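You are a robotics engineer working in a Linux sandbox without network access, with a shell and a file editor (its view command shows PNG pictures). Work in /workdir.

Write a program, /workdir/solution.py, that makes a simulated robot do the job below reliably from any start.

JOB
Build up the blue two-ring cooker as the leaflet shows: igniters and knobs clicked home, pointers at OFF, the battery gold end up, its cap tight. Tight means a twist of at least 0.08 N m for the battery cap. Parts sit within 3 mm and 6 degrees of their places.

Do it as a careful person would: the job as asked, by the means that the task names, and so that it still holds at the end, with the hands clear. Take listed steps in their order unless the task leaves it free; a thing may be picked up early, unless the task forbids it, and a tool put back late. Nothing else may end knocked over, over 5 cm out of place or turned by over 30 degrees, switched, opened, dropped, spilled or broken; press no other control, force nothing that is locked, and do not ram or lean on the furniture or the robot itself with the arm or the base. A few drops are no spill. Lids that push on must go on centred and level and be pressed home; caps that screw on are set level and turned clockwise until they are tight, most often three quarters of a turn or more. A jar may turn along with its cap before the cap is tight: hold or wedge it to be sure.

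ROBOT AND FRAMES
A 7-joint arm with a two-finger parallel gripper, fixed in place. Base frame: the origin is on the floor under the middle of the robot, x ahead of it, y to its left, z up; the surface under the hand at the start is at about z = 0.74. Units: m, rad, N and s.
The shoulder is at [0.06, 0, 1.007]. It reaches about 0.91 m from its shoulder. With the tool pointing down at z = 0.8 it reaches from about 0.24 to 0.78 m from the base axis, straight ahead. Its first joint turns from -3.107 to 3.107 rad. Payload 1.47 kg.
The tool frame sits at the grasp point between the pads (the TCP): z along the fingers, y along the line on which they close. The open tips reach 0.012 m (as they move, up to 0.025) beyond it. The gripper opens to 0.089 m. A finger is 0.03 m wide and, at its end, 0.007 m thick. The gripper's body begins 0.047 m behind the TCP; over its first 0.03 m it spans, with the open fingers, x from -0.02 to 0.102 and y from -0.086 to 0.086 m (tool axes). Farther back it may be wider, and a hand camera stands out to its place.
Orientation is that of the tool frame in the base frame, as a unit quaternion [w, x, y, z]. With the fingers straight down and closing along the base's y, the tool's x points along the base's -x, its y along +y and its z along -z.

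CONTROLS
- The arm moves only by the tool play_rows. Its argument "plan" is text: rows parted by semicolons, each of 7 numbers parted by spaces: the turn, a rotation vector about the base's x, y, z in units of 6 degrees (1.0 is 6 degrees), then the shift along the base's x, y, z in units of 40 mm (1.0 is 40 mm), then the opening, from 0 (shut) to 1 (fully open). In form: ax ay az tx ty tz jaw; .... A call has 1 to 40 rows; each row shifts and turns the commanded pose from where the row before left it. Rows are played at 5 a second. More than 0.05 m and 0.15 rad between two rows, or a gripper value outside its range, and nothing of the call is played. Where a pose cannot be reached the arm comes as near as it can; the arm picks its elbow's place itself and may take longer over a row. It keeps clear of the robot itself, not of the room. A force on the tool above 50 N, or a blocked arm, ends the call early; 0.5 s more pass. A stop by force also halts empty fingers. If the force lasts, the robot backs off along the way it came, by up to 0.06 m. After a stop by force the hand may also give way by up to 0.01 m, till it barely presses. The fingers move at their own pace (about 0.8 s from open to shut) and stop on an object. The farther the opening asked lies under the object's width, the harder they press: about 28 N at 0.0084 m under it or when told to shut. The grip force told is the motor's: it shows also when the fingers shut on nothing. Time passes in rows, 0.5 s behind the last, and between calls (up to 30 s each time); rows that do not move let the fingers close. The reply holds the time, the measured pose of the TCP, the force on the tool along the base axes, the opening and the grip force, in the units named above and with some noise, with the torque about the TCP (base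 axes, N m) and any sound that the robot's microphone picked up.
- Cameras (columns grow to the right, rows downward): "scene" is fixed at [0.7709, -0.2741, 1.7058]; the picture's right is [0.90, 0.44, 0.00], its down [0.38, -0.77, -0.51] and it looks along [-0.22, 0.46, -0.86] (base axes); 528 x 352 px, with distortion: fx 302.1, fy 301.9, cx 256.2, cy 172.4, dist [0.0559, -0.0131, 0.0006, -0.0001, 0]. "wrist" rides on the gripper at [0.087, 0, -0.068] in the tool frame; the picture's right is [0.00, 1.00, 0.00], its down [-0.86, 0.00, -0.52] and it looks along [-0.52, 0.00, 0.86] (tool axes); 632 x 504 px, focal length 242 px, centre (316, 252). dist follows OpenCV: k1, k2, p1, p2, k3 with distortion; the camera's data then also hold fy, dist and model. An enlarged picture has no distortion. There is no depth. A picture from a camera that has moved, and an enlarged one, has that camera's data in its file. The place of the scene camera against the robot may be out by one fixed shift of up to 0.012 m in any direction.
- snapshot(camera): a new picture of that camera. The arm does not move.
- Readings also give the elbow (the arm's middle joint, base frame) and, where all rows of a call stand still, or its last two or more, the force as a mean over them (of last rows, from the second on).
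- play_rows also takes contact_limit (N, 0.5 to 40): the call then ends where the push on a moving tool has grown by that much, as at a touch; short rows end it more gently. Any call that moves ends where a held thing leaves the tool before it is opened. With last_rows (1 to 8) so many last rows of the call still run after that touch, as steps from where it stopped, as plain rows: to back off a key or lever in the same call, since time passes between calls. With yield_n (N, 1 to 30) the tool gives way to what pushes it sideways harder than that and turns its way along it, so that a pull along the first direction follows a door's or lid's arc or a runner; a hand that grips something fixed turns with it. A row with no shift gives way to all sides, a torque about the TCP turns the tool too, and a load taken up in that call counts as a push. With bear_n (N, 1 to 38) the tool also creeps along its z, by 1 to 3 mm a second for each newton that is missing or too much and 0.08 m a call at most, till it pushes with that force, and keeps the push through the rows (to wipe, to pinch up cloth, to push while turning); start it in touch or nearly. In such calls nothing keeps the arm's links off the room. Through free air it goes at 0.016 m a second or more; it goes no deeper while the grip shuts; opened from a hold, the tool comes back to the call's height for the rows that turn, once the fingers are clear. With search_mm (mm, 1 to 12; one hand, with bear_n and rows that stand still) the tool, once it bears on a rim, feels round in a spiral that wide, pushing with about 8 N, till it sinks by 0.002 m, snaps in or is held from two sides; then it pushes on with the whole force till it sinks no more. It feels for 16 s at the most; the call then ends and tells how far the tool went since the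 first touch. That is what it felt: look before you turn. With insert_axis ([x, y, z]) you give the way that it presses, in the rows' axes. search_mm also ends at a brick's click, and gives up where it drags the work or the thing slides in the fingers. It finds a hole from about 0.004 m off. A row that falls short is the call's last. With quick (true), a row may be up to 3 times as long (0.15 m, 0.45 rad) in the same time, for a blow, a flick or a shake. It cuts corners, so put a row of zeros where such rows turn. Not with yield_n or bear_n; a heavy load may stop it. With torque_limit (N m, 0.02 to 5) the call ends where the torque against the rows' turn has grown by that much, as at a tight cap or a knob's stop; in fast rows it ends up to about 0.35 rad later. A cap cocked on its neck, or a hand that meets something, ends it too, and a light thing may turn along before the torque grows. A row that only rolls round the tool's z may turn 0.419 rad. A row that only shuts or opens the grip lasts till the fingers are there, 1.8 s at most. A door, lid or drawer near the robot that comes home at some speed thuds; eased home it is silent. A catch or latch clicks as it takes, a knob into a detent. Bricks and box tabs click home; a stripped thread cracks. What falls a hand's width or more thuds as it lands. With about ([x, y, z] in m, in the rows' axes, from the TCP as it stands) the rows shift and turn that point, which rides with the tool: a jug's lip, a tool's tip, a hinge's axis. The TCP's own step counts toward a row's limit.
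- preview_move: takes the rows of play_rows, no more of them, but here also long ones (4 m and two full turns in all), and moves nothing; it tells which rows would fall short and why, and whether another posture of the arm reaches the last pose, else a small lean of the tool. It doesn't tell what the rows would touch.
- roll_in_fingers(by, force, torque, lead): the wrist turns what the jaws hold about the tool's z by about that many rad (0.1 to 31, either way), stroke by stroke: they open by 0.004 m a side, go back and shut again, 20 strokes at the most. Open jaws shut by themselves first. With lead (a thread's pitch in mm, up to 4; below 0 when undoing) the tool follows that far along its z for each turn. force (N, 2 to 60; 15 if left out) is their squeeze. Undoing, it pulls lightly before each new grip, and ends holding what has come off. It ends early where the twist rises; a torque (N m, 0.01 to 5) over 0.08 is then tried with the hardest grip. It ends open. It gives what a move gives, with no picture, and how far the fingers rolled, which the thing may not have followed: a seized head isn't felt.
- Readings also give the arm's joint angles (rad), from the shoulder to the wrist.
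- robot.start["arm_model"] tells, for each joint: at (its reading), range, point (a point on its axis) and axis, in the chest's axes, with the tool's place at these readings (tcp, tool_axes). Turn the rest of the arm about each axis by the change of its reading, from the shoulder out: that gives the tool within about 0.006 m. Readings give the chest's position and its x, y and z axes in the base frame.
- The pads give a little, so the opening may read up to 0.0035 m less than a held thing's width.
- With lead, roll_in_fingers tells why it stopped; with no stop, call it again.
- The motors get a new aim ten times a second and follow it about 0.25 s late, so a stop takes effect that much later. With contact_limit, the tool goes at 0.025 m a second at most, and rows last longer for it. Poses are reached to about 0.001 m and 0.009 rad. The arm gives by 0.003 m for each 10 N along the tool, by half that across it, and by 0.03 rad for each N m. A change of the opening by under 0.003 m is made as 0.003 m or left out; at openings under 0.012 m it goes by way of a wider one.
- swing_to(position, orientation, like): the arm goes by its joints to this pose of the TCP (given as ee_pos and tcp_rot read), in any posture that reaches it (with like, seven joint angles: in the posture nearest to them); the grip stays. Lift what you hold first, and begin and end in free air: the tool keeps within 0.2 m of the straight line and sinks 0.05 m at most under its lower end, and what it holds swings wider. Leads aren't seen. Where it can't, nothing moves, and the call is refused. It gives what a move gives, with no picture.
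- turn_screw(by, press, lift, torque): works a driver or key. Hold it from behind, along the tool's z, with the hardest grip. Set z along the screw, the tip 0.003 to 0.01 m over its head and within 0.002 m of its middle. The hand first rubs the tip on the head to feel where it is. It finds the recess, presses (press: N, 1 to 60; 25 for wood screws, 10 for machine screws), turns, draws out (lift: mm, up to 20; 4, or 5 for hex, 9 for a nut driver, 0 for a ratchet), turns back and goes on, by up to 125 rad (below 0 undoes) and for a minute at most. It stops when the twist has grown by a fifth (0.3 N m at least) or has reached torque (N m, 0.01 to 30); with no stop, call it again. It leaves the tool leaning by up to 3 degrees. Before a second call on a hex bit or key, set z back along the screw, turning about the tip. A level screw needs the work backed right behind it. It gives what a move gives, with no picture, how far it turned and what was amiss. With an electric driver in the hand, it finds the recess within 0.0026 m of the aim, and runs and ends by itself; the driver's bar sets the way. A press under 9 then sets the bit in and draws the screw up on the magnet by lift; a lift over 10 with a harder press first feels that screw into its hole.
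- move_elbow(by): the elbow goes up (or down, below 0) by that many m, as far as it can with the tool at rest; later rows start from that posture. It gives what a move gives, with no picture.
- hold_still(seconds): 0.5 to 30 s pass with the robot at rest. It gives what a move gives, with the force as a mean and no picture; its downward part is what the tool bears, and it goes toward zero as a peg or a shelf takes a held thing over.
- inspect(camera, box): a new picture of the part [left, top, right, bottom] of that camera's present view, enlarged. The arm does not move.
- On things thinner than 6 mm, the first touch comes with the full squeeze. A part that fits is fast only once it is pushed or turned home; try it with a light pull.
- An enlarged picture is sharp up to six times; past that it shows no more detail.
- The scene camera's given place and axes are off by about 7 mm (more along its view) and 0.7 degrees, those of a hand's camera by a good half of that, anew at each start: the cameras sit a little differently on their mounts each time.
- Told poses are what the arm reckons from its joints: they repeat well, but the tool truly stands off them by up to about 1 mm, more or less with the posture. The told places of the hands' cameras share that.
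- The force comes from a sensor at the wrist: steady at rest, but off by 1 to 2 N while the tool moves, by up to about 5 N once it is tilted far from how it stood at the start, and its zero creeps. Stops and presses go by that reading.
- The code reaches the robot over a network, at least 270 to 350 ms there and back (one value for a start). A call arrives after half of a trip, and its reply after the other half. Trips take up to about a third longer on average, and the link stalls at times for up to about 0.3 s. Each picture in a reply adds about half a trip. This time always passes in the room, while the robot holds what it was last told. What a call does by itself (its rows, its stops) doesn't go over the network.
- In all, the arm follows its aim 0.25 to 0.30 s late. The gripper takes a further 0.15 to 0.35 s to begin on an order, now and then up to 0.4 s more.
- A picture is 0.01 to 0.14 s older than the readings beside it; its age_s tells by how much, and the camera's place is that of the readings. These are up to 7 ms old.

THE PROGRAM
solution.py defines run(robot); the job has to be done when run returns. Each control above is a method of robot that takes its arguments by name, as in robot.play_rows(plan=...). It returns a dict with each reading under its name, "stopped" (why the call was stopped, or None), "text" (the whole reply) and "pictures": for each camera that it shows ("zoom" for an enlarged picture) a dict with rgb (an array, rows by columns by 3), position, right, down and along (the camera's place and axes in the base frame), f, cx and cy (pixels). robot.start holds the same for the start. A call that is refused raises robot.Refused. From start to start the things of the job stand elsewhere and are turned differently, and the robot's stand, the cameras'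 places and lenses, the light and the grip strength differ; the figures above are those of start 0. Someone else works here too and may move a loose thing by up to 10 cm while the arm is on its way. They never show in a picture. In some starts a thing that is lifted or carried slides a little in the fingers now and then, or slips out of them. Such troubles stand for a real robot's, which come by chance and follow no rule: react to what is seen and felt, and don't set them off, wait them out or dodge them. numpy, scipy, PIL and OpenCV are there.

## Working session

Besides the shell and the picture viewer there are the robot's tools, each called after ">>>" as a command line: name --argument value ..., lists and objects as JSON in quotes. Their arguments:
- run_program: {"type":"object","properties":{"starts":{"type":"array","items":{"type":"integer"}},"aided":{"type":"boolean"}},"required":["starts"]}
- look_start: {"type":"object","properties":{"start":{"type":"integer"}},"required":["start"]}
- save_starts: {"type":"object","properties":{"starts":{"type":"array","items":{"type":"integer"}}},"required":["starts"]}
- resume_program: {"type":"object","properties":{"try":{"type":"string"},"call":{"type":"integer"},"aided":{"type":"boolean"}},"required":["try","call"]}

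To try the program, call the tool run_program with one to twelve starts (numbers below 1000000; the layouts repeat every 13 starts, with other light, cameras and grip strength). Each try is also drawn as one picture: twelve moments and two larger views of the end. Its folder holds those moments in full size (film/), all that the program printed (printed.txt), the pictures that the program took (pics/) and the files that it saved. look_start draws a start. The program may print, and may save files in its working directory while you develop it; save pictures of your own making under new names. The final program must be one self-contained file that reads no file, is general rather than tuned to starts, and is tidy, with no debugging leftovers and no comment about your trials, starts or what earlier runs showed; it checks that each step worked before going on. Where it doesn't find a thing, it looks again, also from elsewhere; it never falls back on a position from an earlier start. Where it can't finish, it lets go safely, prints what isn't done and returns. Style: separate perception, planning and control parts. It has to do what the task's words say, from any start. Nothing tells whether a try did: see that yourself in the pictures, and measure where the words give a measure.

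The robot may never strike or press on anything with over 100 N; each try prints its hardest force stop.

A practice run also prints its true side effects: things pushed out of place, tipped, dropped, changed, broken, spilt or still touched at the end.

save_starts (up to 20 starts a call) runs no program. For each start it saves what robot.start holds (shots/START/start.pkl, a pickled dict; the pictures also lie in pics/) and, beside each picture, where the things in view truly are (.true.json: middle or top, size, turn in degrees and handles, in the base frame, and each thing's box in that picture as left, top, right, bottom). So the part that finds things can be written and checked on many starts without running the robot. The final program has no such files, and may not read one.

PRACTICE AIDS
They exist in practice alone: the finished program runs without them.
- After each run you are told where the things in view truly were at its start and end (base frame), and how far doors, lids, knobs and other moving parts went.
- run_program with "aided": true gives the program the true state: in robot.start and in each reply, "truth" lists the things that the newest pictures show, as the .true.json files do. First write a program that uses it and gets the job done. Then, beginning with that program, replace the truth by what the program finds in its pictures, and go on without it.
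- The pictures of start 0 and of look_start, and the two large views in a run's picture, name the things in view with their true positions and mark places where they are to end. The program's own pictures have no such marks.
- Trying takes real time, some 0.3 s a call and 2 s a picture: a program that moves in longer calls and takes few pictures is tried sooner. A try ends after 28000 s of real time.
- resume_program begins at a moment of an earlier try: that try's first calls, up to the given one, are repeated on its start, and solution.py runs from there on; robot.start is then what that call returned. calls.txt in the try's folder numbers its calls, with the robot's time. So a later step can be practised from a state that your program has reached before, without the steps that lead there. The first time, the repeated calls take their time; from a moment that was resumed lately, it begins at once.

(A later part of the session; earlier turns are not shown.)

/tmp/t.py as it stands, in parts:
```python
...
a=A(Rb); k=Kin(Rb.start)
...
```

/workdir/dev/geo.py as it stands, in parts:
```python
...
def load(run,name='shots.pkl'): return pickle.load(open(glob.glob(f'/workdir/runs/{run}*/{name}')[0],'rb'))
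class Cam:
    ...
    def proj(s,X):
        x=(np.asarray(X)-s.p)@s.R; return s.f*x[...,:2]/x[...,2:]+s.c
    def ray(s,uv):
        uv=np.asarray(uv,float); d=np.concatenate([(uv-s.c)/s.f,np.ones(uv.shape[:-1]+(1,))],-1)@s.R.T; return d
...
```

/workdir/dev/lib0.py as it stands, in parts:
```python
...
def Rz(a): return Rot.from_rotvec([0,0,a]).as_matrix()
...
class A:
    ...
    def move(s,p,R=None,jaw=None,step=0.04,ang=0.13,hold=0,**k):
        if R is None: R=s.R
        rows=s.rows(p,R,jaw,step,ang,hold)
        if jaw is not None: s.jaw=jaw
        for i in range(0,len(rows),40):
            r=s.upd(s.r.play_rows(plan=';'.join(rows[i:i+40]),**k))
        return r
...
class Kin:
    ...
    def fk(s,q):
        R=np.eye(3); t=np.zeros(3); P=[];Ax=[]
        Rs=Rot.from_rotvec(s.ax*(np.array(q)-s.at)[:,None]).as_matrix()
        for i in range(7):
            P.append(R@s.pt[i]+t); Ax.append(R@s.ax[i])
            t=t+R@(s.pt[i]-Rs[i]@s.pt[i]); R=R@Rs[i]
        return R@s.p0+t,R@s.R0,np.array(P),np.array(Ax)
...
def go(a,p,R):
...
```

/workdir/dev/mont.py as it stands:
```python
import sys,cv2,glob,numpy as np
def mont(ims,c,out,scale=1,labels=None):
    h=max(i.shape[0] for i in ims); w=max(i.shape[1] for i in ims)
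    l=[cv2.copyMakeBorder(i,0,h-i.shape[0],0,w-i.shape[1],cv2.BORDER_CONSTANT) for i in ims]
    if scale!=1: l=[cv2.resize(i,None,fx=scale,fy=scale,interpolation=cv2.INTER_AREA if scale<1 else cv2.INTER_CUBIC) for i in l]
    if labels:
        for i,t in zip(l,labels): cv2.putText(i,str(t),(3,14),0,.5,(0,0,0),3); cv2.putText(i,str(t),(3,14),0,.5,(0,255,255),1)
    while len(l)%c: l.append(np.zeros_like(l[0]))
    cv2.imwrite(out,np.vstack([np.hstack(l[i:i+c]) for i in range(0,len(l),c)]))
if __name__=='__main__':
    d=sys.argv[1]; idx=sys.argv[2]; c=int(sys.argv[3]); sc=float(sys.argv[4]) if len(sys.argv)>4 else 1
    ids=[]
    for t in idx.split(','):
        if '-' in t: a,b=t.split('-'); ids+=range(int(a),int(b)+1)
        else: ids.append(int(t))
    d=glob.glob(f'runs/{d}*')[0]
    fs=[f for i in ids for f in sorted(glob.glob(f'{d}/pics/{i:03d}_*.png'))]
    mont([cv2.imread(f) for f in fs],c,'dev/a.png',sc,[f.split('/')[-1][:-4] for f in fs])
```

>>> run_program --starts '[1]' --aided true

```text
start 1: the program ran to its end; ended at 248 s after 150 calls; force stops 0; side effects: none; picture: runs/005_start1/film.png
truly, at the start (base frame, m): mixing tube middle [0.419, 0.469, 0.763], turned 104.0 degrees; large burner crown middle [0.146, 0.447, 0.761], turned -64.0 degrees; large burner cap middle [0.257, 0.426, 0.759], turned -45.0 degrees; round pan support middle [0.273, 0.625, 0.778], turned -108.0 degrees; mixing tube middle [0.701, -0.105, 0.763], turned 59.0 degrees; small burner crown middle [0.663, -0.149, 0.755], turned 36.0 degrees; small burner cap middle [0.61, 0.031, 0.759], turned -9.0 degrees; round pan support middle [0.837, 0.132, 0.779], turned -96.0 degrees; igniter battery middle [0.342, 0.24, 0.777], turned -2.0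 degrees; spark igniter middle [0.233, 0.362, 0.756], turned 2.0 degrees; control knob middle [0.256, 0.281, 0.763], turned -3.0 degrees; spark igniter middle [0.518, 0.001, 0.744], turned -35.0 degrees; control knob middle [0.47, 0.047, 0.759], turned 147.0 degrees; battery cap middle [0.41, 0.069, 0.754], turned 145.0 degrees; two-ring cooker body middle [0.52, 0.28, 0.786], turned -45.0 degrees; birch plywood board middle [0.499, 0.258, 0.753], turned -45.0 degrees
truly, at the end (base frame, m): large burner crown middle [0.146, 0.447, 0.761], turned -64.0 degrees; large burner cap middle [0.257, 0.426, 0.759], turned -45.0 degrees; round pan support middle [0.273, 0.625, 0.778], turned -108.0 degrees; mixing tube middle [0.701, -0.105, 0.763], turned 59.0 degrees; small burner crown middle [0.663, -0.149, 0.755], turned 36.0 degrees; small burner cap middle [0.61, 0.031, 0.759], turned -9.0 degrees; round pan support middle [0.837, 0.132, 0.779], turned -96.0 degrees; igniter battery middle [0.342, 0.24, 0.777], turned -2.0 degrees; spark igniter middle [0.233, 0.362, 0.756], turned 2.0 degrees; control knob middle [0.256, 0.281, 0.763], turned -3.0 degrees; spark igniter middle [0.518, 0.001, 0.744], turned -35.0 degrees; control knob middle [0.47, 0.047, 0.759], turned 147.0 degrees; battery cap middle [0.41, 0.069, 0.754], turned 145.0 degrees
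unreach [0.1889 0.2104 0.8866] 0.06135998944707148
unreach [0.3447 0.0485 0.8736] 0.009659415016046535
1 0.0888 0.1
0.7 0.062 0.1
0.4 0.036 0.2
0.2 0.0179 0.1
0.1 0.0081 0.1
0 0.0 22.6
```

```bash
cd /workdir; cat > dev/sv.py <<'EOF'
import sys; sys.path.insert(0,'dev')
from geo import *
from mont import mont
S=load(sys.argv[1])['shots']; tags=sys.argv[2].split(',')
ids=[i for t in tags for i,s in enumerate(S) if s['tag']==t or t==str(i)]
def g(im): return (255*(im/255.)**float(sys.argv[5] if len(sys.argv)>5 else 1)).astype(np.uint8)
mont([g(S[i]['pic']['rgb'][...,::-1]) for i in ids],int(sys.argv[3]),'dev/a.png',float(sys.argv[4]),[f"{i} {S[i]['tag']}" for i in ids])
EOF
python3 dev/sv.py 005 ign2,tube,crownL,crownS 4 .7
```

```text
(no output)
```

View /workdir/dev/a.png

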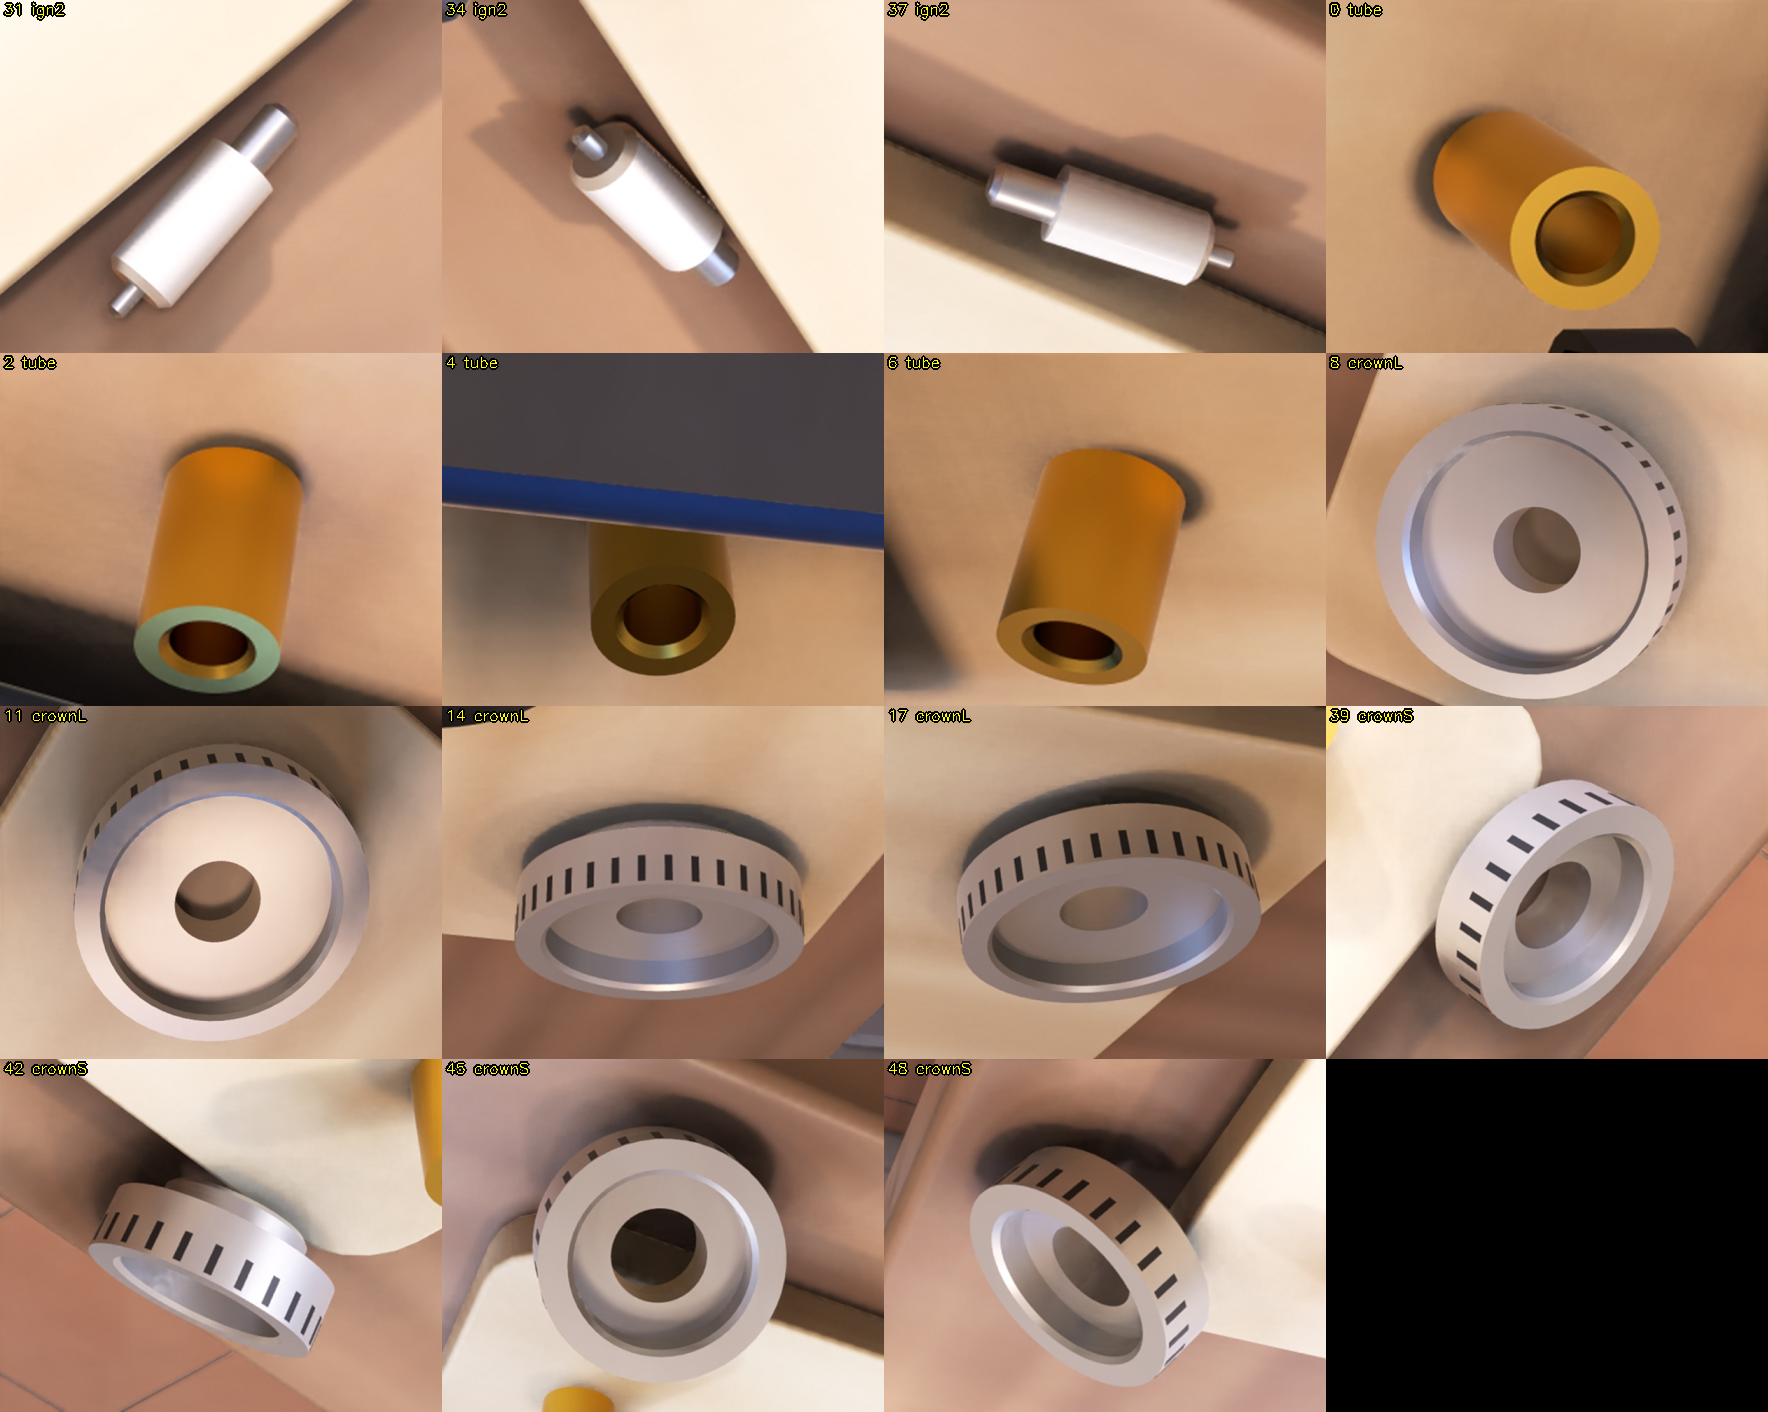

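```bash
cd /workdir; python3 dev/sv.py 005 knob,knob2,bcap,bat,capS 4 .66 0.6
```

```text
(no output)
```

View /workdir/dev/a.png

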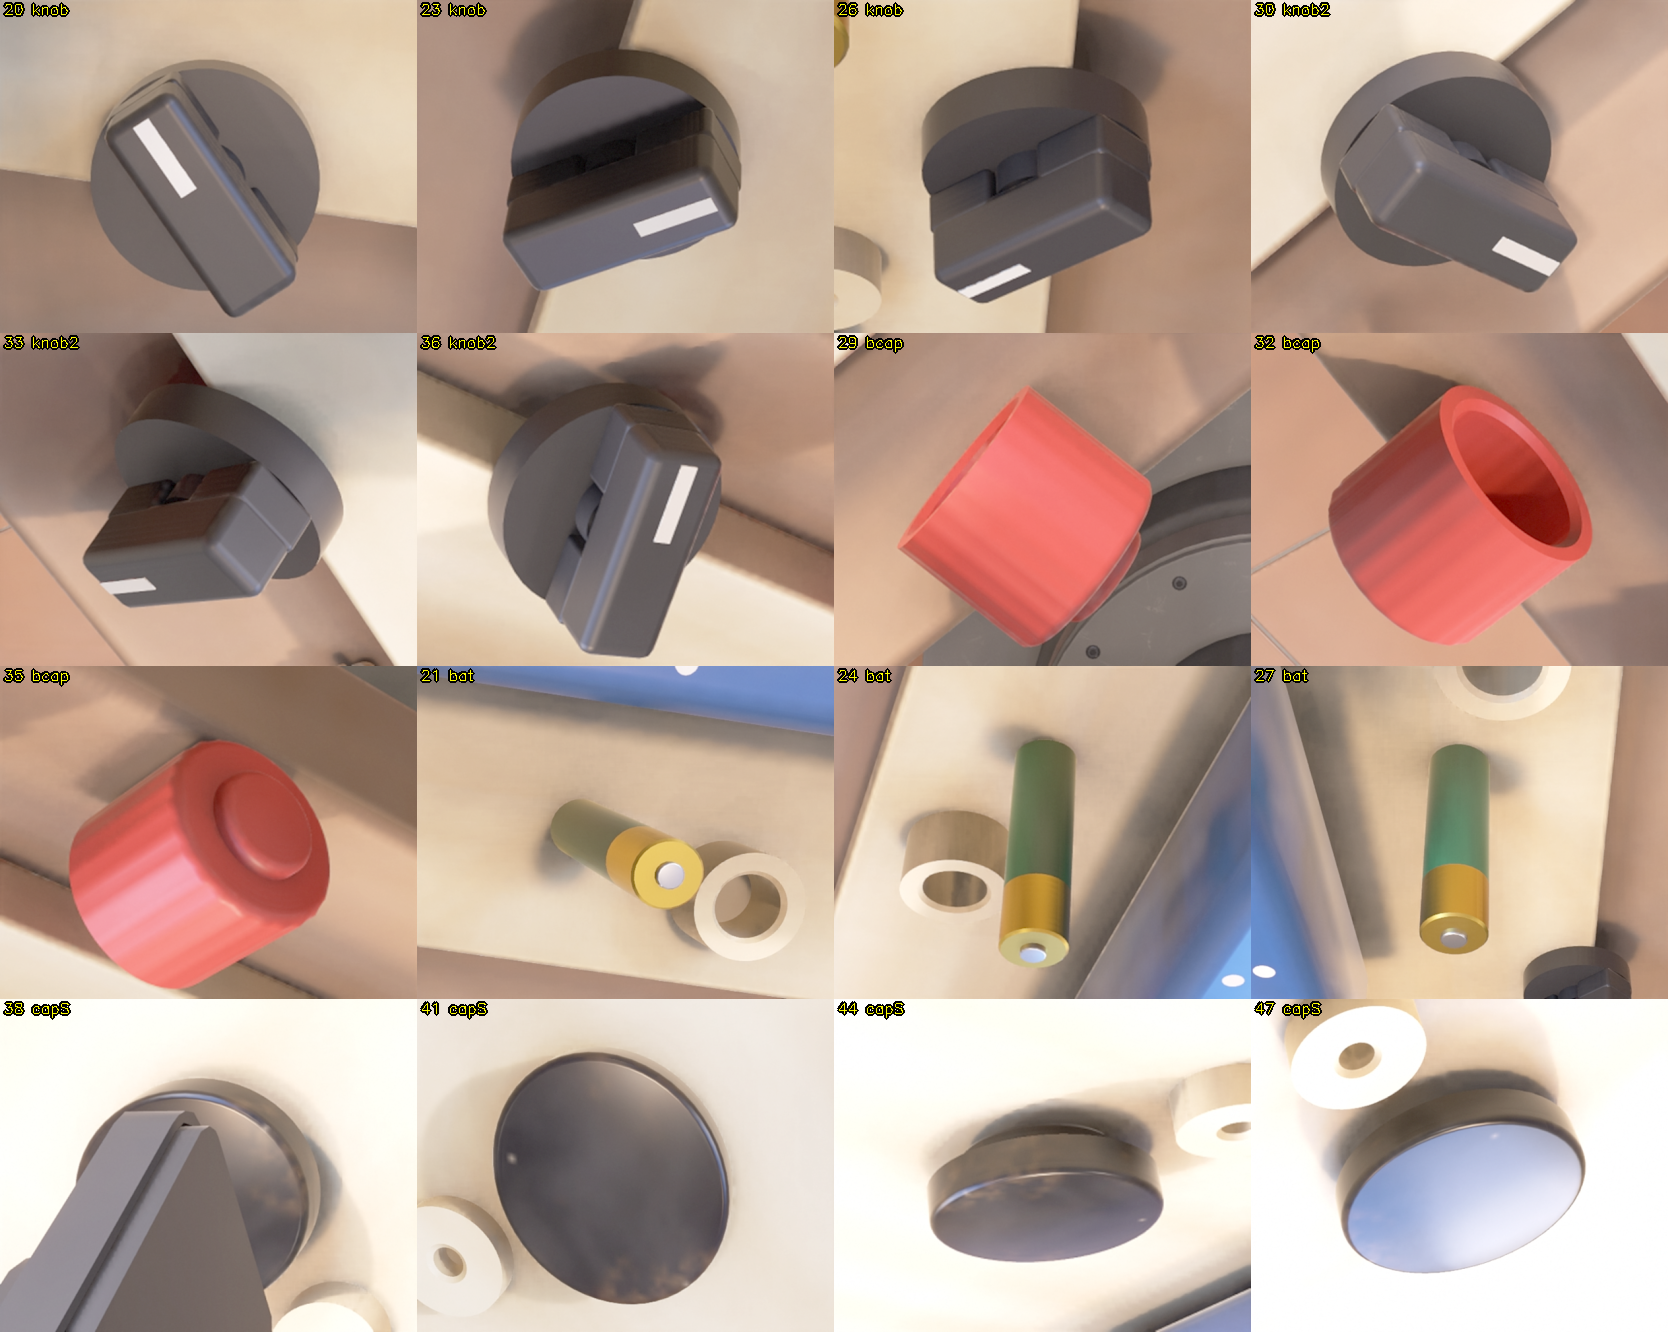

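```bash
cd /workdir; python3 dev/sv.py 005 supL,supS,fing1,fing0.4,fing0.1,fing0,hand 4 .68 0.6
```

```text
(no output)
```

View /workdir/dev/a.png

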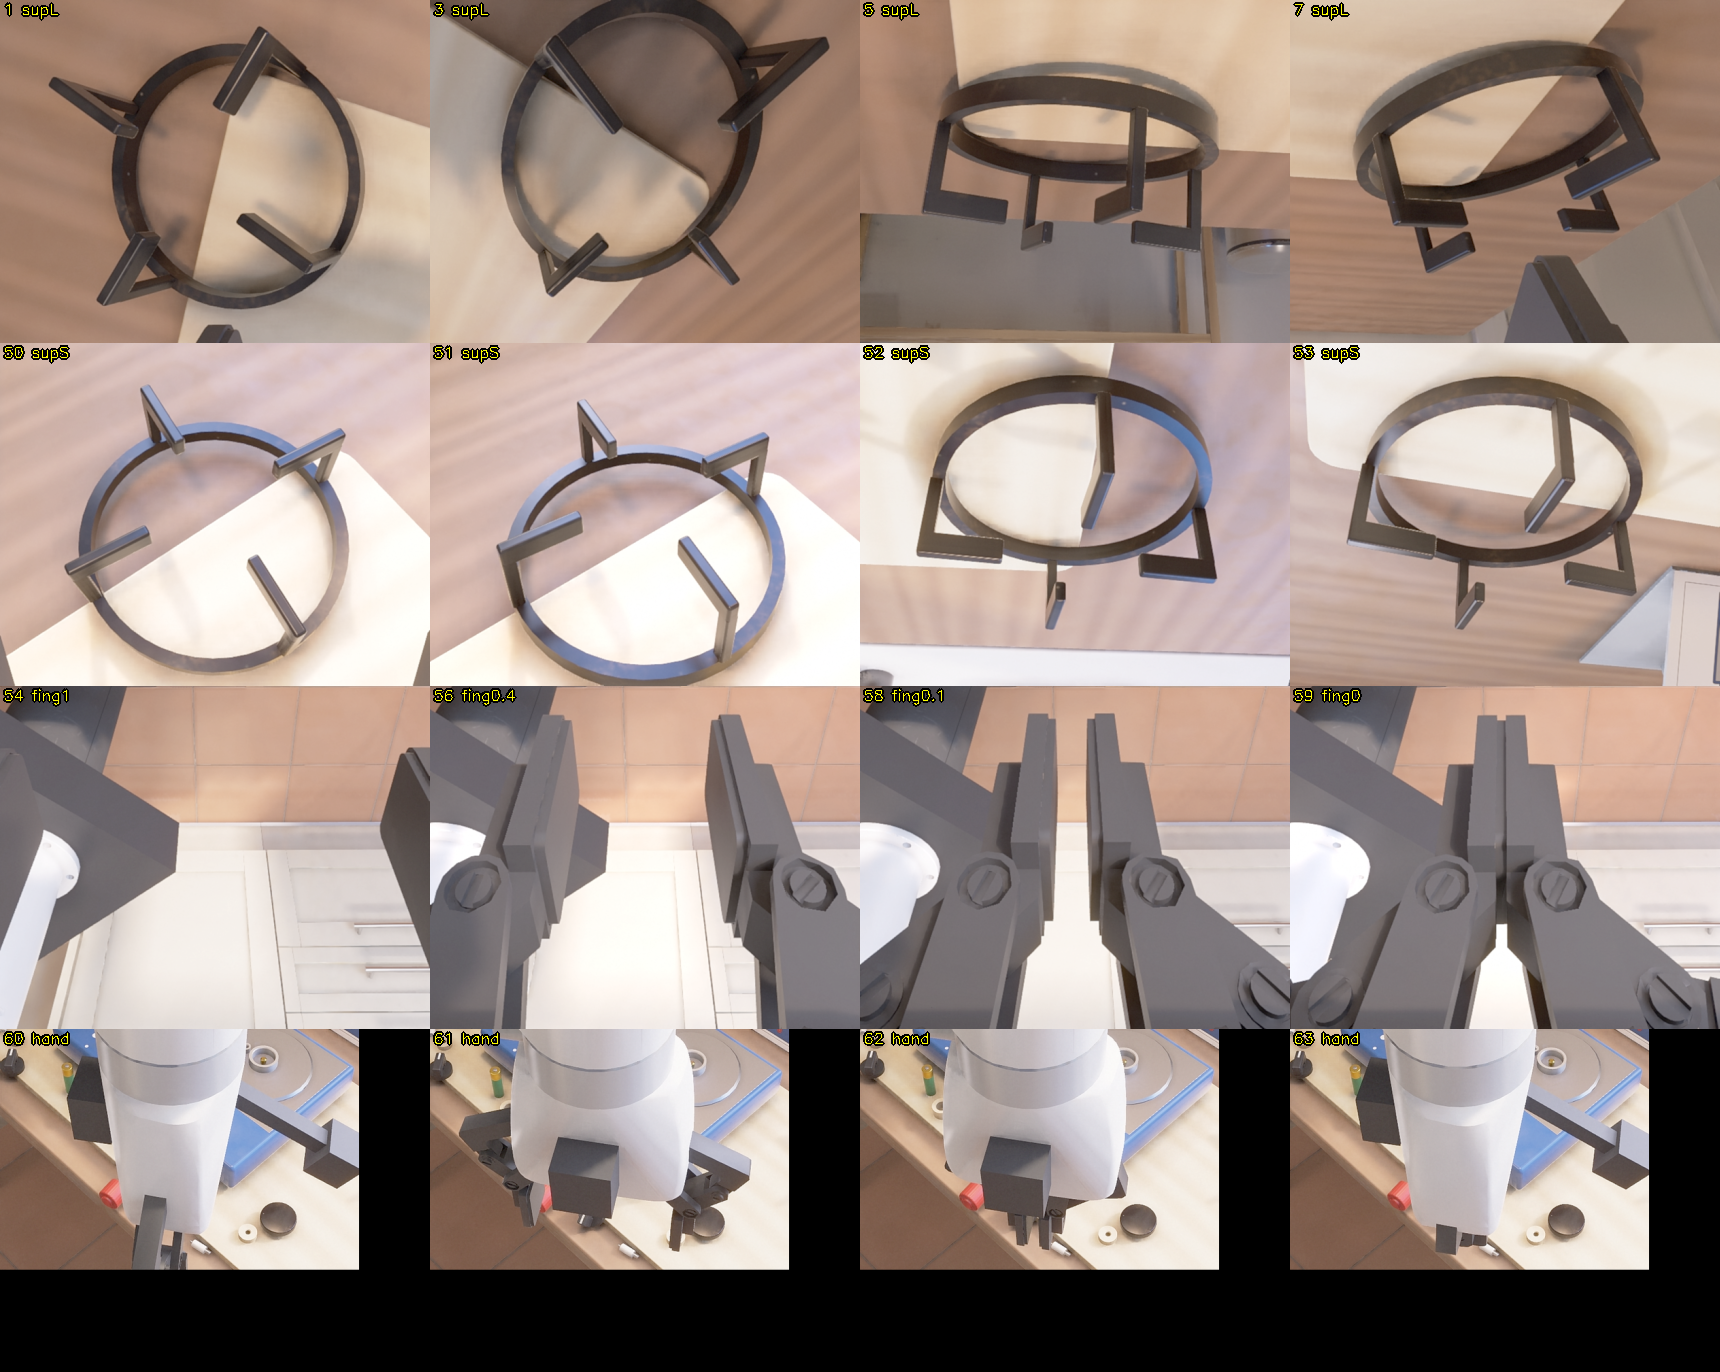

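```bash
cd /workdir; cat dev/lib0.py > /tmp/t.py; cat >> /tmp/t.py <<'EOF'
for s in range(13):
    class Rb: start=pickle.load(open(f'shots/{s}/start.pkl','rb'))
    a=A(Rb); print(s,a.cp,np.degrees(np.arctan2(-a.cR[0,2],a.cR[2,2])).round(1), a.cR[:,0], Rb.start['finger_gap'])
EOF
python3 /tmp/t.py
cat > dev/e4.py <<'EOF'
def run(robot):
    a=A(robot); shots=[]
    sc=robot.start['pictures']['scene']; cp=np.array(sc['position']); M=np.array([sc['right'],sc['down'],sc['along']])
    P=cp+0.62*M[2]; print(P,M)
    def z(tag,pt,size):
        x=M@(pt-cp); u=sc['cx']+sc['f']*x[0]/x[2]; v=sc['cy']+sc['f']*x[1]/x[2]; h=sc['f']*size/x[2]/2
        r=robot.inspect(camera='scene',box=[int(max(0,u-h)),int(max(0,v-h/1.5)),int(min(528,u+h)),int(min(352,v+h/1.5))]); shots.append(dict(tag=tag,pic=r['pictures']['zoom'],p=a.p.copy(),R=a.R.copy(),gap=a.last['finger_gap']))
    P=np.array([0.5,-0.25,1.3]); d=(P-cp)/np.linalg.norm(P-cp)
    zt=np.array([1.,0,0]); zt-=d*(zt@d); zt/=np.linalg.norm(zt)
    xt=np.cross(d,zt)
    R=np.array([xt,d,zt]).T
    if xt[2]<0: R=R@Rz(np.pi)
    print(go(a,P,R)['text'])
    for j in (1,0.1):
        a.move(a.p,jaw=j,hold=6); z('side',a.p-a.R[:,2]*.08,0.4); z('side',a.p,0.12)
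    R=R@Rz(np.pi/2)
    if R[:,0]@d<0: R=R@Rz(np.pi)
    print(go(a,P,R)['text'])
    for j in (1,.7,.4,0.1):
        a.move(a.p,jaw=j,hold=6); z('front',a.p-a.R[:,2]*.02,0.2)
    pickle.dump(dict(shots=shots,cp=a.cp,cR=a.cR),open('shots.pkl','wb'))
EOF
cat dev/lib0.py dev/e4.py > solution.py
```

```text
0 [ 0.0866  0.0004 -0.068 ] 31.1 [ 0.0008  1.     -0.0007] 0.0888
1 [ 0.0859  0.     -0.0679] 31.2 [0.0006 1.     0.0001] 0.0888
2 [ 0.0862  0.0007 -0.0681] 31.2 [ 0.0003  1.     -0.0002] 0.0888
3 [ 0.0861 -0.0001 -0.068 ] 31.1 [-0.001   1.     -0.0005] 0.0887
4 [ 0.086  -0.0003 -0.0682] 31.2 [0.0011 1.     0.001 ] 0.0887
5 [ 0.087  -0.0002 -0.0679] 31.1 [-0.0015  1.     -0.001 ] 0.0887
6 [ 0.0864 -0.0001 -0.068 ] 31.1 [-0.0018  1.      0.0011] 0.0888
7 [ 0.0871  0.0004 -0.0683] 31.2 [-0.0005  1.     -0.0004] 0.0888
8 [ 0.0867 -0.0005 -0.0683] 31.2 [-0.0006  1.      0.0013] 0.0887
9 [ 0.0863 -0.0003 -0.068 ] 31.1 [0.0004 1.     0.0026] 0.0888
10 [ 0.0869 -0.0006 -0.0683] 31.1 [-0.0003  1.     -0.0004] 0.0888
11 [ 0.0866  0.0003 -0.0681] 31.1 [-0.0004  1.      0.0002] 0.0887
12 [ 0.0861 -0.0004 -0.0683] 31.2 [-0.      1.     -0.0008] 0.0888
```

>>> run_program --starts '[1]' --aided true

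```text
start 1: the program ran to its end; ended at 32 s after 18 calls; force stops 0; side effects: none; picture: runs/006_start1/film.png
truly, at the start (base frame, m): mixing tube middle [0.419, 0.469, 0.763], turned 104.0 degrees; large burner crown middle [0.146, 0.447, 0.761], turned -64.0 degrees; large burner cap middle [0.257, 0.426, 0.759], turned -45.0 degrees; round pan support middle [0.273, 0.625, 0.778], turned -108.0 degrees; mixing tube middle [0.701, -0.105, 0.763], turned 59.0 degrees; small burner crown middle [0.663, -0.149, 0.755], turned 36.0 degrees; small burner cap middle [0.61, 0.031, 0.759], turned -9.0 degrees; round pan support middle [0.837, 0.132, 0.779], turned -96.0 degrees; igniter battery middle [0.342, 0.24, 0.777], turned -2.0 degrees; spark igniter middle [0.233, 0.362, 0.756], turned 2.0 degrees; control knob middle [0.256, 0.281, 0.763], turned -3.0 degrees; spark igniter middle [0.518, 0.001, 0.744], turned -35.0 degrees; control knob middle [0.47, 0.047, 0.759], turned 147.0 degrees; battery cap middle [0.41, 0.069, 0.754], turned 145.0 degrees; two-ring cooker body middle [0.52, 0.28, 0.786], turned -45.0 degrees; birch plywood board middle [0.499, 0.258, 0.753], turned -45.0 degrees
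truly, at the end (base frame, m): mixing tube middle [0.419, 0.469, 0.763], turned 104.0 degrees; large burner crown middle [0.146, 0.447, 0.761], turned -64.0 degrees; large burner cap middle [0.257, 0.426, 0.759], turned -45.0 degrees; round pan support middle [0.273, 0.625, 0.778], turned -108.0 degrees; mixing tube middle [0.701, -0.105, 0.763], turned 59.0 degrees; small burner crown middle [0.663, -0.149, 0.755], turned 36.0 degrees; small burner cap middle [0.61, 0.031, 0.759], turned -9.0 degrees; round pan support middle [0.837, 0.132, 0.779], turned -96.0 degrees; spark igniter middle [0.518, 0.001, 0.744], turned -35.0 degrees; control knob middle [0.47, 0.047, 0.759], turned 147.0 degrees; battery cap middle [0.41, 0.069, 0.754], turned 145.0 degrees
[ 0.5045 -0.107   1.1366] [[ 0.9998  0.0188  0.    ]
 [ 0.0145 -0.7731 -0.6342]
 [-0.0119  0.6341 -0.7732]]
clock: 3.9
ee_pos: [0.4999, -0.2496, 1.2994]
tcp_rot: [0.298, 0.643, 0.318, 0.629]
ft_force: [-0.4, 0.2, 0.0]
ft_torque: [-0.03, 0.03, -0.09]
finger_gap: 0.0888
grasp_force: 0.1
joint angles: [0.234, -0.661, -0.62, 2.201, 1.309, 0.274, -2.59]
elbow: [-0.075, -0.064, 1.2641]
joints allow a turn about the tool's z of: [5.585, -2.443]
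chest position: [0.0, -0.0, 1.0069]
chest axes: [[1.0, 0.0, 0.0001], [0.0, 1.0, 0.0], [-0.0001, 0.0, 1.0]]
clock: 17.8
ee_pos: [0.5001, -0.2499, 1.3002]
tcp_rot: [0.657, 0.228, 0.678, 0.238]
ft_force: [0.0, -0.2, 0.0]
ft_torque: [-0.02, 0.02, -0.04]
finger_gap: 0.0096
grasp_force: 0.1
joint angles: [-0.23, -0.103, -0.756, 1.927, -1.489, -1.005, -1.218]
elbow: [0.0588, -0.037, 1.302]
joints allow a turn about the tool's z of: [4.189, -1.745]
chest position: [0.0001, -0.0, 1.0069]
chest axes: [[1.0, 0.0, 0.0], [0.0, 1.0, 0.0], [0.0, 0.0, 1.0]]
```

```bash
cd /workdir; cat > /tmp/v.py <<'EOF'
import sys; sys.path.insert(0,'dev')
from geo import *
from mont import mont
S=load('006')['shots']; ims=[]
for i,s in enumerate(S):
    c=Cam(s['pic']); side=s['tag']=='side'; big=side and i%2==0
    res=.0005 if big else .0002 if side else .0003
    z0=-.26 if big else -.08 if side else -.13
    zz,xx=np.meshgrid(z0+np.arange(600)*res,(np.arange(440)-(160 if big else 220))*res)
    off=(s['gap']/2+.003)*np.sign(s['R'][:,1]@(c.p-s['p']))*(not big) if side else 0
    L=np.stack([xx,0*xx+off,zz] if side else [0*xx,xx,zz],-1)
    uv=c.proj(L@s['R'].T+s['p']).astype(np.float32)
    im=cv2.remap((255*(c.rgb[...,::-1]/255.)**.6).astype(np.uint8),uv[...,0],uv[...,1],cv2.INTER_CUBIC)
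    st=20 if big else 10
    for v in range(-260,140,st):
        u=int(round((v/1000-z0)/res)); cv2.line(im,(u,0),(u,440),(0,0,255) if v==0 else (0,200,0),1) if v==0 or not v%(st*2) else 0; cv2.putText(im,str(v),(u,435),0,.3,(0,0,255))
        u=int(round(v/1000/res+(160 if big else 220))); cv2.line(im,(0,u),(600,u),(0,0,255) if v==0 else (0,200,0),1) if v==0 or not v%(st*2) else 0; cv2.putText(im,str(v),(0,u),0,.3,(0,0,255))
    ims.append(im)
mont([ims[i] for i in (0,1,3,4,6,7)],3,'dev/a.png',1,[S[i]['gap'] for i in (0,1,3,4,6,7)])
EOF
python3 /tmp/v.py
```

```text
(no output)
```

View /workdir/dev/a.png

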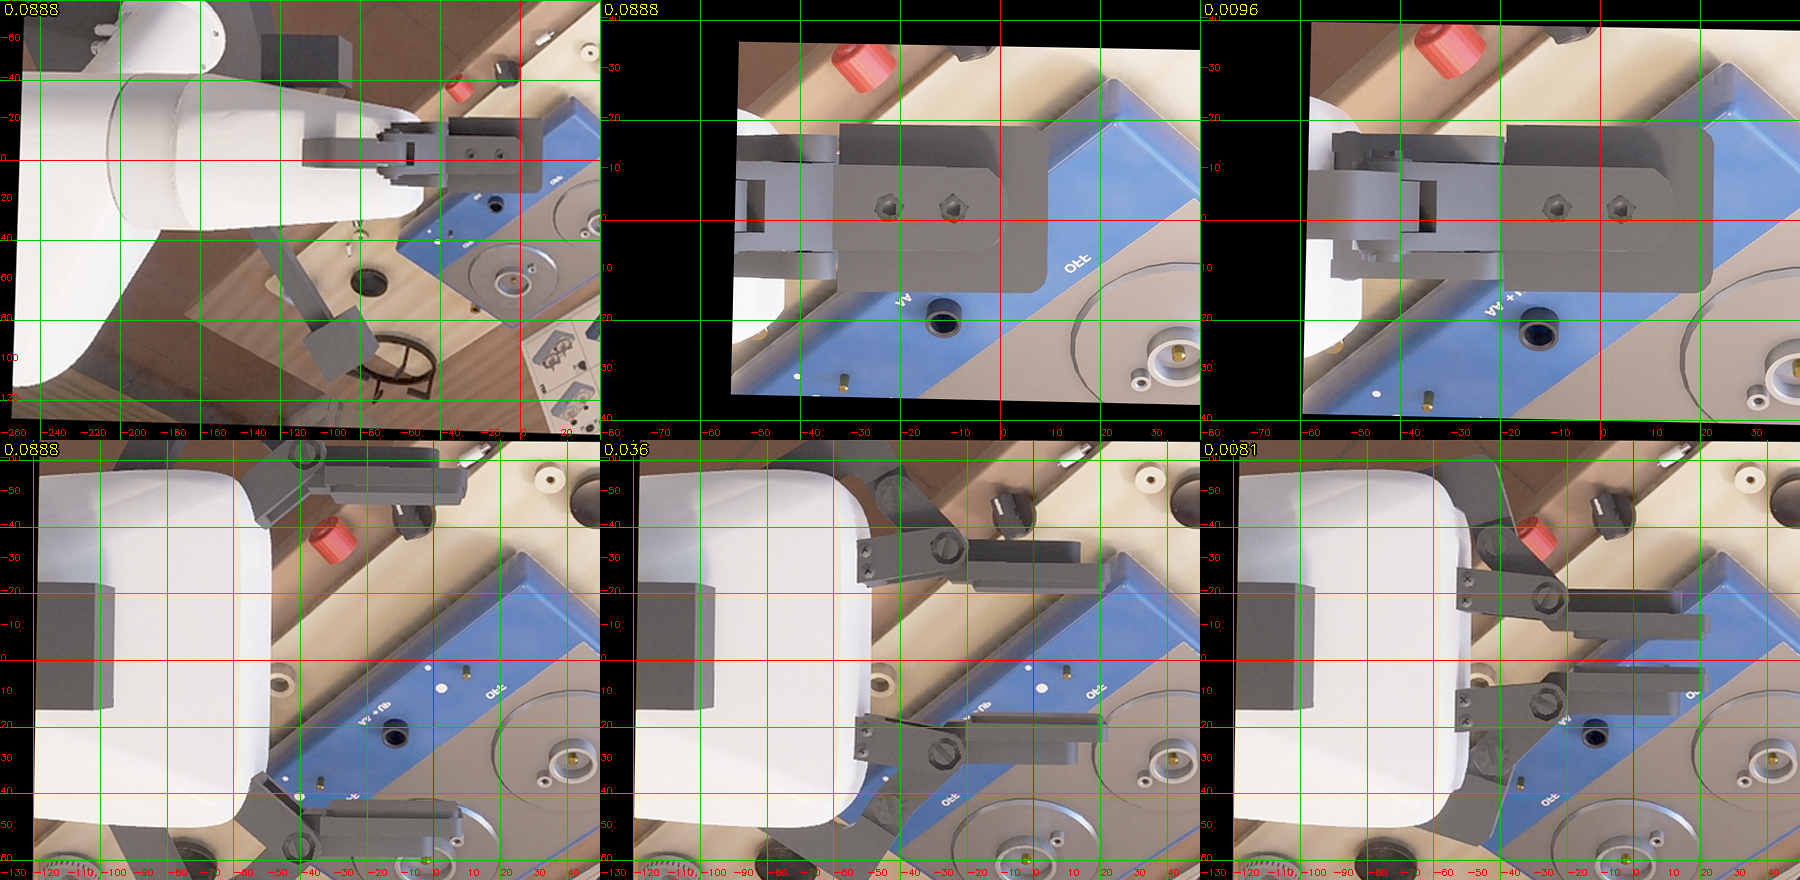

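```bash
cd /workdir; which gcc cc g++ clang; python3 -m pip list 2>/dev/null | head -30; cat > dev/meas.py <<'EOF'
import sys; sys.path.insert(0,'/workdir/dev')
from geo import *
from lib0 import Kin
from mont import mont
K=Kin(pickle.load(open('/workdir/shots/1/start.pkl','rb'))); HX=np.load('/workdir/dev/h004.npy')
def cam(s):
    c=Cam(s['pic'],HX[:6]); dq=HX[18:]; P,A=K.fk(s['q'])[2:]
    c.p=c.p+(np.cross(A,c.p-P)*dq[:,None]).sum(0); c.R=Rot.from_rotvec(dq@A).as_matrix()@c.R
    c.g=cv2.GaussianBlur(np.sqrt(c.rgb.astype(np.float32)/255),(0,0),.8)
    return c
def inside(prof):
    m=np.zeros((1400,800),np.uint8); cv2.fillPoly(m,[np.round((np.array(prof)*[10,10]+[0,700])).astype(np.int32)],1)
    m[:,:3]=m[:,3:4]
    return cv2.erode(m,np.ones((5,5)),borderValue=1)
def edges(prof,eye,n=72):
    X=[];T=[];I=[]; a=np.arange(n)*2*np.pi/n; d=np.hypot(*eye[:2]); az=np.arctan2(eye[1],eye[0])
    for k,(r,z) in enumerate(prof):
        if r>0: X.append(np.c_[r*np.cos(a),r*np.sin(a),0*a+z]); T.append(np.c_[-np.sin(a),np.cos(a),0*a]); I+=[k]*n
        if k and abs(z-prof[k-1][1])>1.6 and r>0 and prof[k-1][0]>0:
            r0,z0=prof[k-1]; re=r0+(r-r0)*(eye[2]-z0)/(z-z0)
            if abs(re)<d:
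                for sg in (1,-1):
                    b=az+sg*np.arccos(re/d); t=np.linspace(.1,.9,14); rr=r0+(r-r0)*t
                    X.append(np.c_[rr*np.cos(b),rr*np.sin(b),z0+(z-z0)*t]); T.append(np.tile([(r-r0)*np.cos(b),(r-r0)*np.sin(b),z-z0],(14,1))); I+=[100+k*2+(sg>0)]*14
    return np.vstack(X),np.vstack(T),np.array(I)
def vis(m,X,eye):
    d=eye-X; d/=np.linalg.norm(d,axis=1)[:,None]; P=X[:,None]+d[:,None]*np.r_[np.arange(.3,6,.3),np.arange(6,150,.7)][:,None]
    r=np.clip(np.hypot(P[...,0],P[...,1])*10,0,799).astype(int); z=np.clip(P[...,2]*10+700,0,1399).astype(int)
    return ~m[z,r].any(1)
def fit(cams,mk,dims,o,axis,free_axis=True,Ls=(2.5,1.5,1,.6,.4,.3,.3),name='',fixz=False):
    names=list(dims); x=np.r_[np.zeros(5),[dims[k] for k in names]].astype(float); x0=x.copy(); o=np.array(o)
    R0=Rot.align_vectors([axis],[[0,0,1]])[0].as_matrix()
    def pose(x): return o+x[:3]/1000*[1,1,not fixz], R0@Rot.from_rotvec([x[3]/30*free_axis,x[4]/30*free_axis,0]).as_matrix()
    def pts(x,c):
        p,R=pose(x); prof=mk(**dict(zip(names,x[5:]))); eye=R.T@(c.p-p)*1000; X,T,I=edges(prof,eye); return X,T,I,eye,prof,p,R
    for it,L in enumerate(Ls):
        ob=[]
        for c in cams:
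            X,T,I,eye,prof,p,R=pts(x,c); v=vis(inside(prof),X,eye); W=X@R.T/1000+p; uv=c.proj(W); t=c.proj(W+T@R.T*1e-5)-uv; t/=np.linalg.norm(t,axis=1)[:,None]+1e-12; nr=t[:,::-1]*[1,-1]
            sc=c.f/np.linalg.norm(eye); s=np.arange(-L*sc-1,L*sc+1.01,.25)
            Q=(uv[:,None]+nr[:,None]*s[:,None]).astype(np.float32)
            pr=sum(cv2.remap(c.g,Q[...,0]+np.float32(k)*t[:,:1].astype(np.float32),Q[...,1]+np.float32(k)*t[:,1:].astype(np.float32),cv2.INTER_CUBIC) for k in (-2,0,2))/3
            g=np.linalg.norm(pr[:,4:]-pr[:,:-4],axis=2); s=s[2:-2]; pk=np.zeros_like(g); pk[:,1:-1]=(g[:,1:-1]>=g[:,2:])&(g[:,1:-1]>g[:,:-2])
            q=pk*np.minimum(g,.03)*np.exp(-(s/sc/L)**2*1.5); j=q.argmax(1); ok=v&(q.max(1)>.006)&(uv>3).all(1)&(uv<[628,500]).all(1)
            ob.append((ok,uv+nr*s[j][:,None],nr,sc,v))
        def res(y):
            y=y.copy()
            if it<2: y[5:]=x[5:]
            r=[]
            for c,(ok,tg,nr,sc,v) in zip(cams,ob):
                X,T,I,eye,prof,p,R=pts(y,c)
                r.append((((c.proj(X@R.T/1000+p)-tg)*nr).sum(1)/sc)[ok] if len(X)==len(ok) else np.ones(ok.sum()))
            return np.concatenate(r)
        sol=least_squares(lambda y:np.r_[res(y),(y-x0)*.1],x,loss='cauchy',f_scale=L/4,max_nfev=12,diff_step=None); x=sol.x
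    p,R=pose(x); print(name,'pos',p*1000,'axis',R[:,2],{k:round(float(v),2) for k,v in zip(names,x[5:])},'med',np.median(abs(sol.fun)).round(3))
    ims=[]
    for c in cams:
        X,T,I,eye,prof,p,R=pts(x,c); v=vis(inside(prof),X,eye); uv=c.proj(X@R.T/1000+p); im=(c.g[...,::-1]*255).astype(np.uint8).copy()
        for u in uv[v]: cv2.circle(im,(int(u[0]*16),int(u[1]*16)),20,(0,255,0),-1,cv2.LINE_AA,4)
        ims.append(im)
    return ims,p,R
EOF
cat > /tmp/m1.py <<'EOF'
from meas import *
S=load('004')['shots']
C=np.array([0.52,0.28,0]); E=np.array([[.70711,-.70711,0],[.70711,.70711,0],[0,0,1]])
def cams(tag,g=range(9)): return [cam(s) for i,s in enumerate(S) if s['tag']==tag and i//6 in g]
def W(x,y,z): return np.array([x,y,z])/1000@E+C
out=[]
# rough positions through brass tips
for tag in ('c0','c1','c2','c4'):
    A=np.zeros((3,3)); b=np.zeros(3)
    for c in cams(tag,(0,1,2,3,4,5,6,7)):
        im=c.rgb.astype(int); m=((im[...,0]>170)&(im[...,2]<im[...,0]*.4)).astype(np.uint8); n,lab,st,ce=cv2.connectedComponentsWithStats(m)
        if n<2: continue
        k=1+np.argmin(np.linalg.norm(ce[1:]-[316,252],axis=1)+1e3*(st[1:,4]<60)); d=c.ray(ce[k]); d/=np.linalg.norm(d); P=np.eye(3)-np.outer(d,d); A+=P; b+=P@c.p
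    print(tag,E@(np.linalg.solve(A,b)-C)*1000)
EOF
PYTHONPATH=dev python3 /tmp/m1.py
```

```text
which: no gcc in (/usr/local/sbin:/usr/local/bin:/usr/sbin:/usr/bin:/sbin:/bin)
which: no cc in (/usr/local/sbin:/usr/local/bin:/usr/sbin:/usr/bin:/sbin:/bin)
which: no g++ in (/usr/local/sbin:/usr/local/bin:/usr/sbin:/usr/bin:/sbin:/bin)
which: no clang in (/usr/local/sbin:/usr/local/bin:/usr/sbin:/usr/bin:/sbin:/bin)
Traceback (most recent call last):
  File "/tmp/m1.py", line 1, in <module>
    from meas import *
  File "/workdir/dev/meas.py", line 2, in <module>
    from geo import *
  File "/workdir/dev/geo.py", line 1, in <module>
    import numpy as np, cv2, pickle, glob, sys
ModuleNotFoundError: No module named 'cv2'
```

```bash
cd /workdir; echo $PYTHONPATH; sed -i '1i import sys; sys.path.insert(0,"/workdir/dev")' /tmp/m1.py; python3 /tmp/m1.py
```

```text
c0 [-82.7988  29.2318 815.5511]
c1 [ 85.3272  29.1293 816.2978]
c2 [-83.5979 -92.6532 815.2179]
c4 [ 85.3356 -92.7484 814.3632]
```

```bash
cd /workdir; cat > /tmp/m1.py <<'EOF'
import sys; sys.path.insert(0,"/workdir/dev")
from meas import *
S=load('004')['shots']
C=np.array([0.52,0.28,0]); E=np.array([[.70711,-.70711,0],[.70711,.70711,0],[0,0,1]])
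def cams(tag,g=range(9)): return [cam(s) for i,s in enumerate(S) if s['tag']==tag and i//6 in g]
def W(x,y,z): return np.array([x,y,z])/1000@E+C
out=[]
def go(tag,mk,d,xyz,name,k=(7,),**kw):
    ims,p,R=fit(cams(tag),mk,d,W(*xyz),[0,0,1],False,name=name,**kw); print('    local',E@(p-C)*1000); out.extend(ims[i] for i in k)
cup=lambda R,ri,c,h,rj,hj,cj:[(0,-h-1),(R,-h-1),(R,-h),(R,0),(ri+c,0),(ri,-c),(ri,-h),(rj,-h),(rj,hj-cj),(rj-cj,hj),(0,hj)]
go('c0',cup,dict(R=24,ri=20,c=1,h=12,rj=4,hj=-3,cj=1.5),(-84.5,29.5,820.5),'cupL',(3,7))
go('c1',cup,dict(R=17,ri=13,c=1,h=12,rj=4,hj=-3,cj=1.5),(84.5,29.5,820.5),'cupS',(3,7))
sock=lambda R,ri,c,h:[(0,-h),(R,-h),(R,0),(ri+c,0),(ri,-c),(ri,-6.5),(0,-6.5)]
go('c0',sock,dict(R=5.5,ri=2.7,c=1,h=8),(-49.5,29.5,816.5),'sockL',(3,))
go('c1',sock,dict(R=5.5,ri=2.7,c=1,h=8),(56.5,29.5,816.5),'sockS',(7,))
sp=lambda r,c,h:[(0,-h),(r,-h),(r,-c),(r-c,0),(0,0)]
go('c2',sp,dict(r=3,c=1.2,h=12),(-84.5,-92.5,817),'spL')
go('c4',sp,dict(r=3,c=1.2,h=12),(84.5,-92.5,817),'spS')
go('c3',sock,dict(R=10,ri=7.5,c=1,h=12),(0,-92.5,817),'well')
mont(out,3,'dev/a.png',.8)
EOF
python3 /tmp/m1.py
```

```text
cupL pos [480.9262 359.345  821.227 ] axis [0. 0. 1.] {'R': 23.07, 'ri': 20.29, 'c': 1.52, 'h': 12.66, 'rj': 3.96, 'hj': -3.75, 'cj': 1.43} med 0.106
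    local [-83.7351  28.4762 821.227 ]
cupS pos [600.5483 240.5678 820.653 ] axis [0. 0. 1.] {'R': 17.02, 'ri': 13.22, 'c': 1.24, 'h': 12.58, 'rj': 3.86, 'hj': -3.29, 'cj': 1.49} med 0.105
    local [ 84.8394  29.0736 820.653 ]
sockL pos [506.3486 335.6664 816.6125] axis [0. 0. 1.] {'R': 5.38, 'ri': 2.52, 'c': 0.88, 'h': 8.05} med 0.094
    local [-49.0153  29.7092 816.6125]
sockS pos [579.4471 261.4242 817.2471] axis [0. 0. 1.] {'R': 5.78, 'ri': 2.65, 'c': 0.84, 'h': 8.05} med 0.114
    local [ 55.1708  28.9005 817.2471]
spL pos [394.8411 273.2269 816.3542] axis [0. 0. 1.] {'r': 2.98, 'c': 0.97, 'h': 12.0} med 0.088
    local [-83.7118 -93.2904 816.3542]
spS pos [514.4113 153.7115 816.4909] axis [0. 0. 1.] {'r': 2.99, 'c': 1.0, 'h': 11.97} med 0.085
    local [ 85.348  -93.2517 816.4909]
well pos [455.4952 215.1445 817.0104] axis [0. 0. 1.] {'R': 10.01, 'ri': 7.63, 'c': 0.65, 'h': 11.72} med 0.103
    local [  0.2479 -91.472  817.0104]
```

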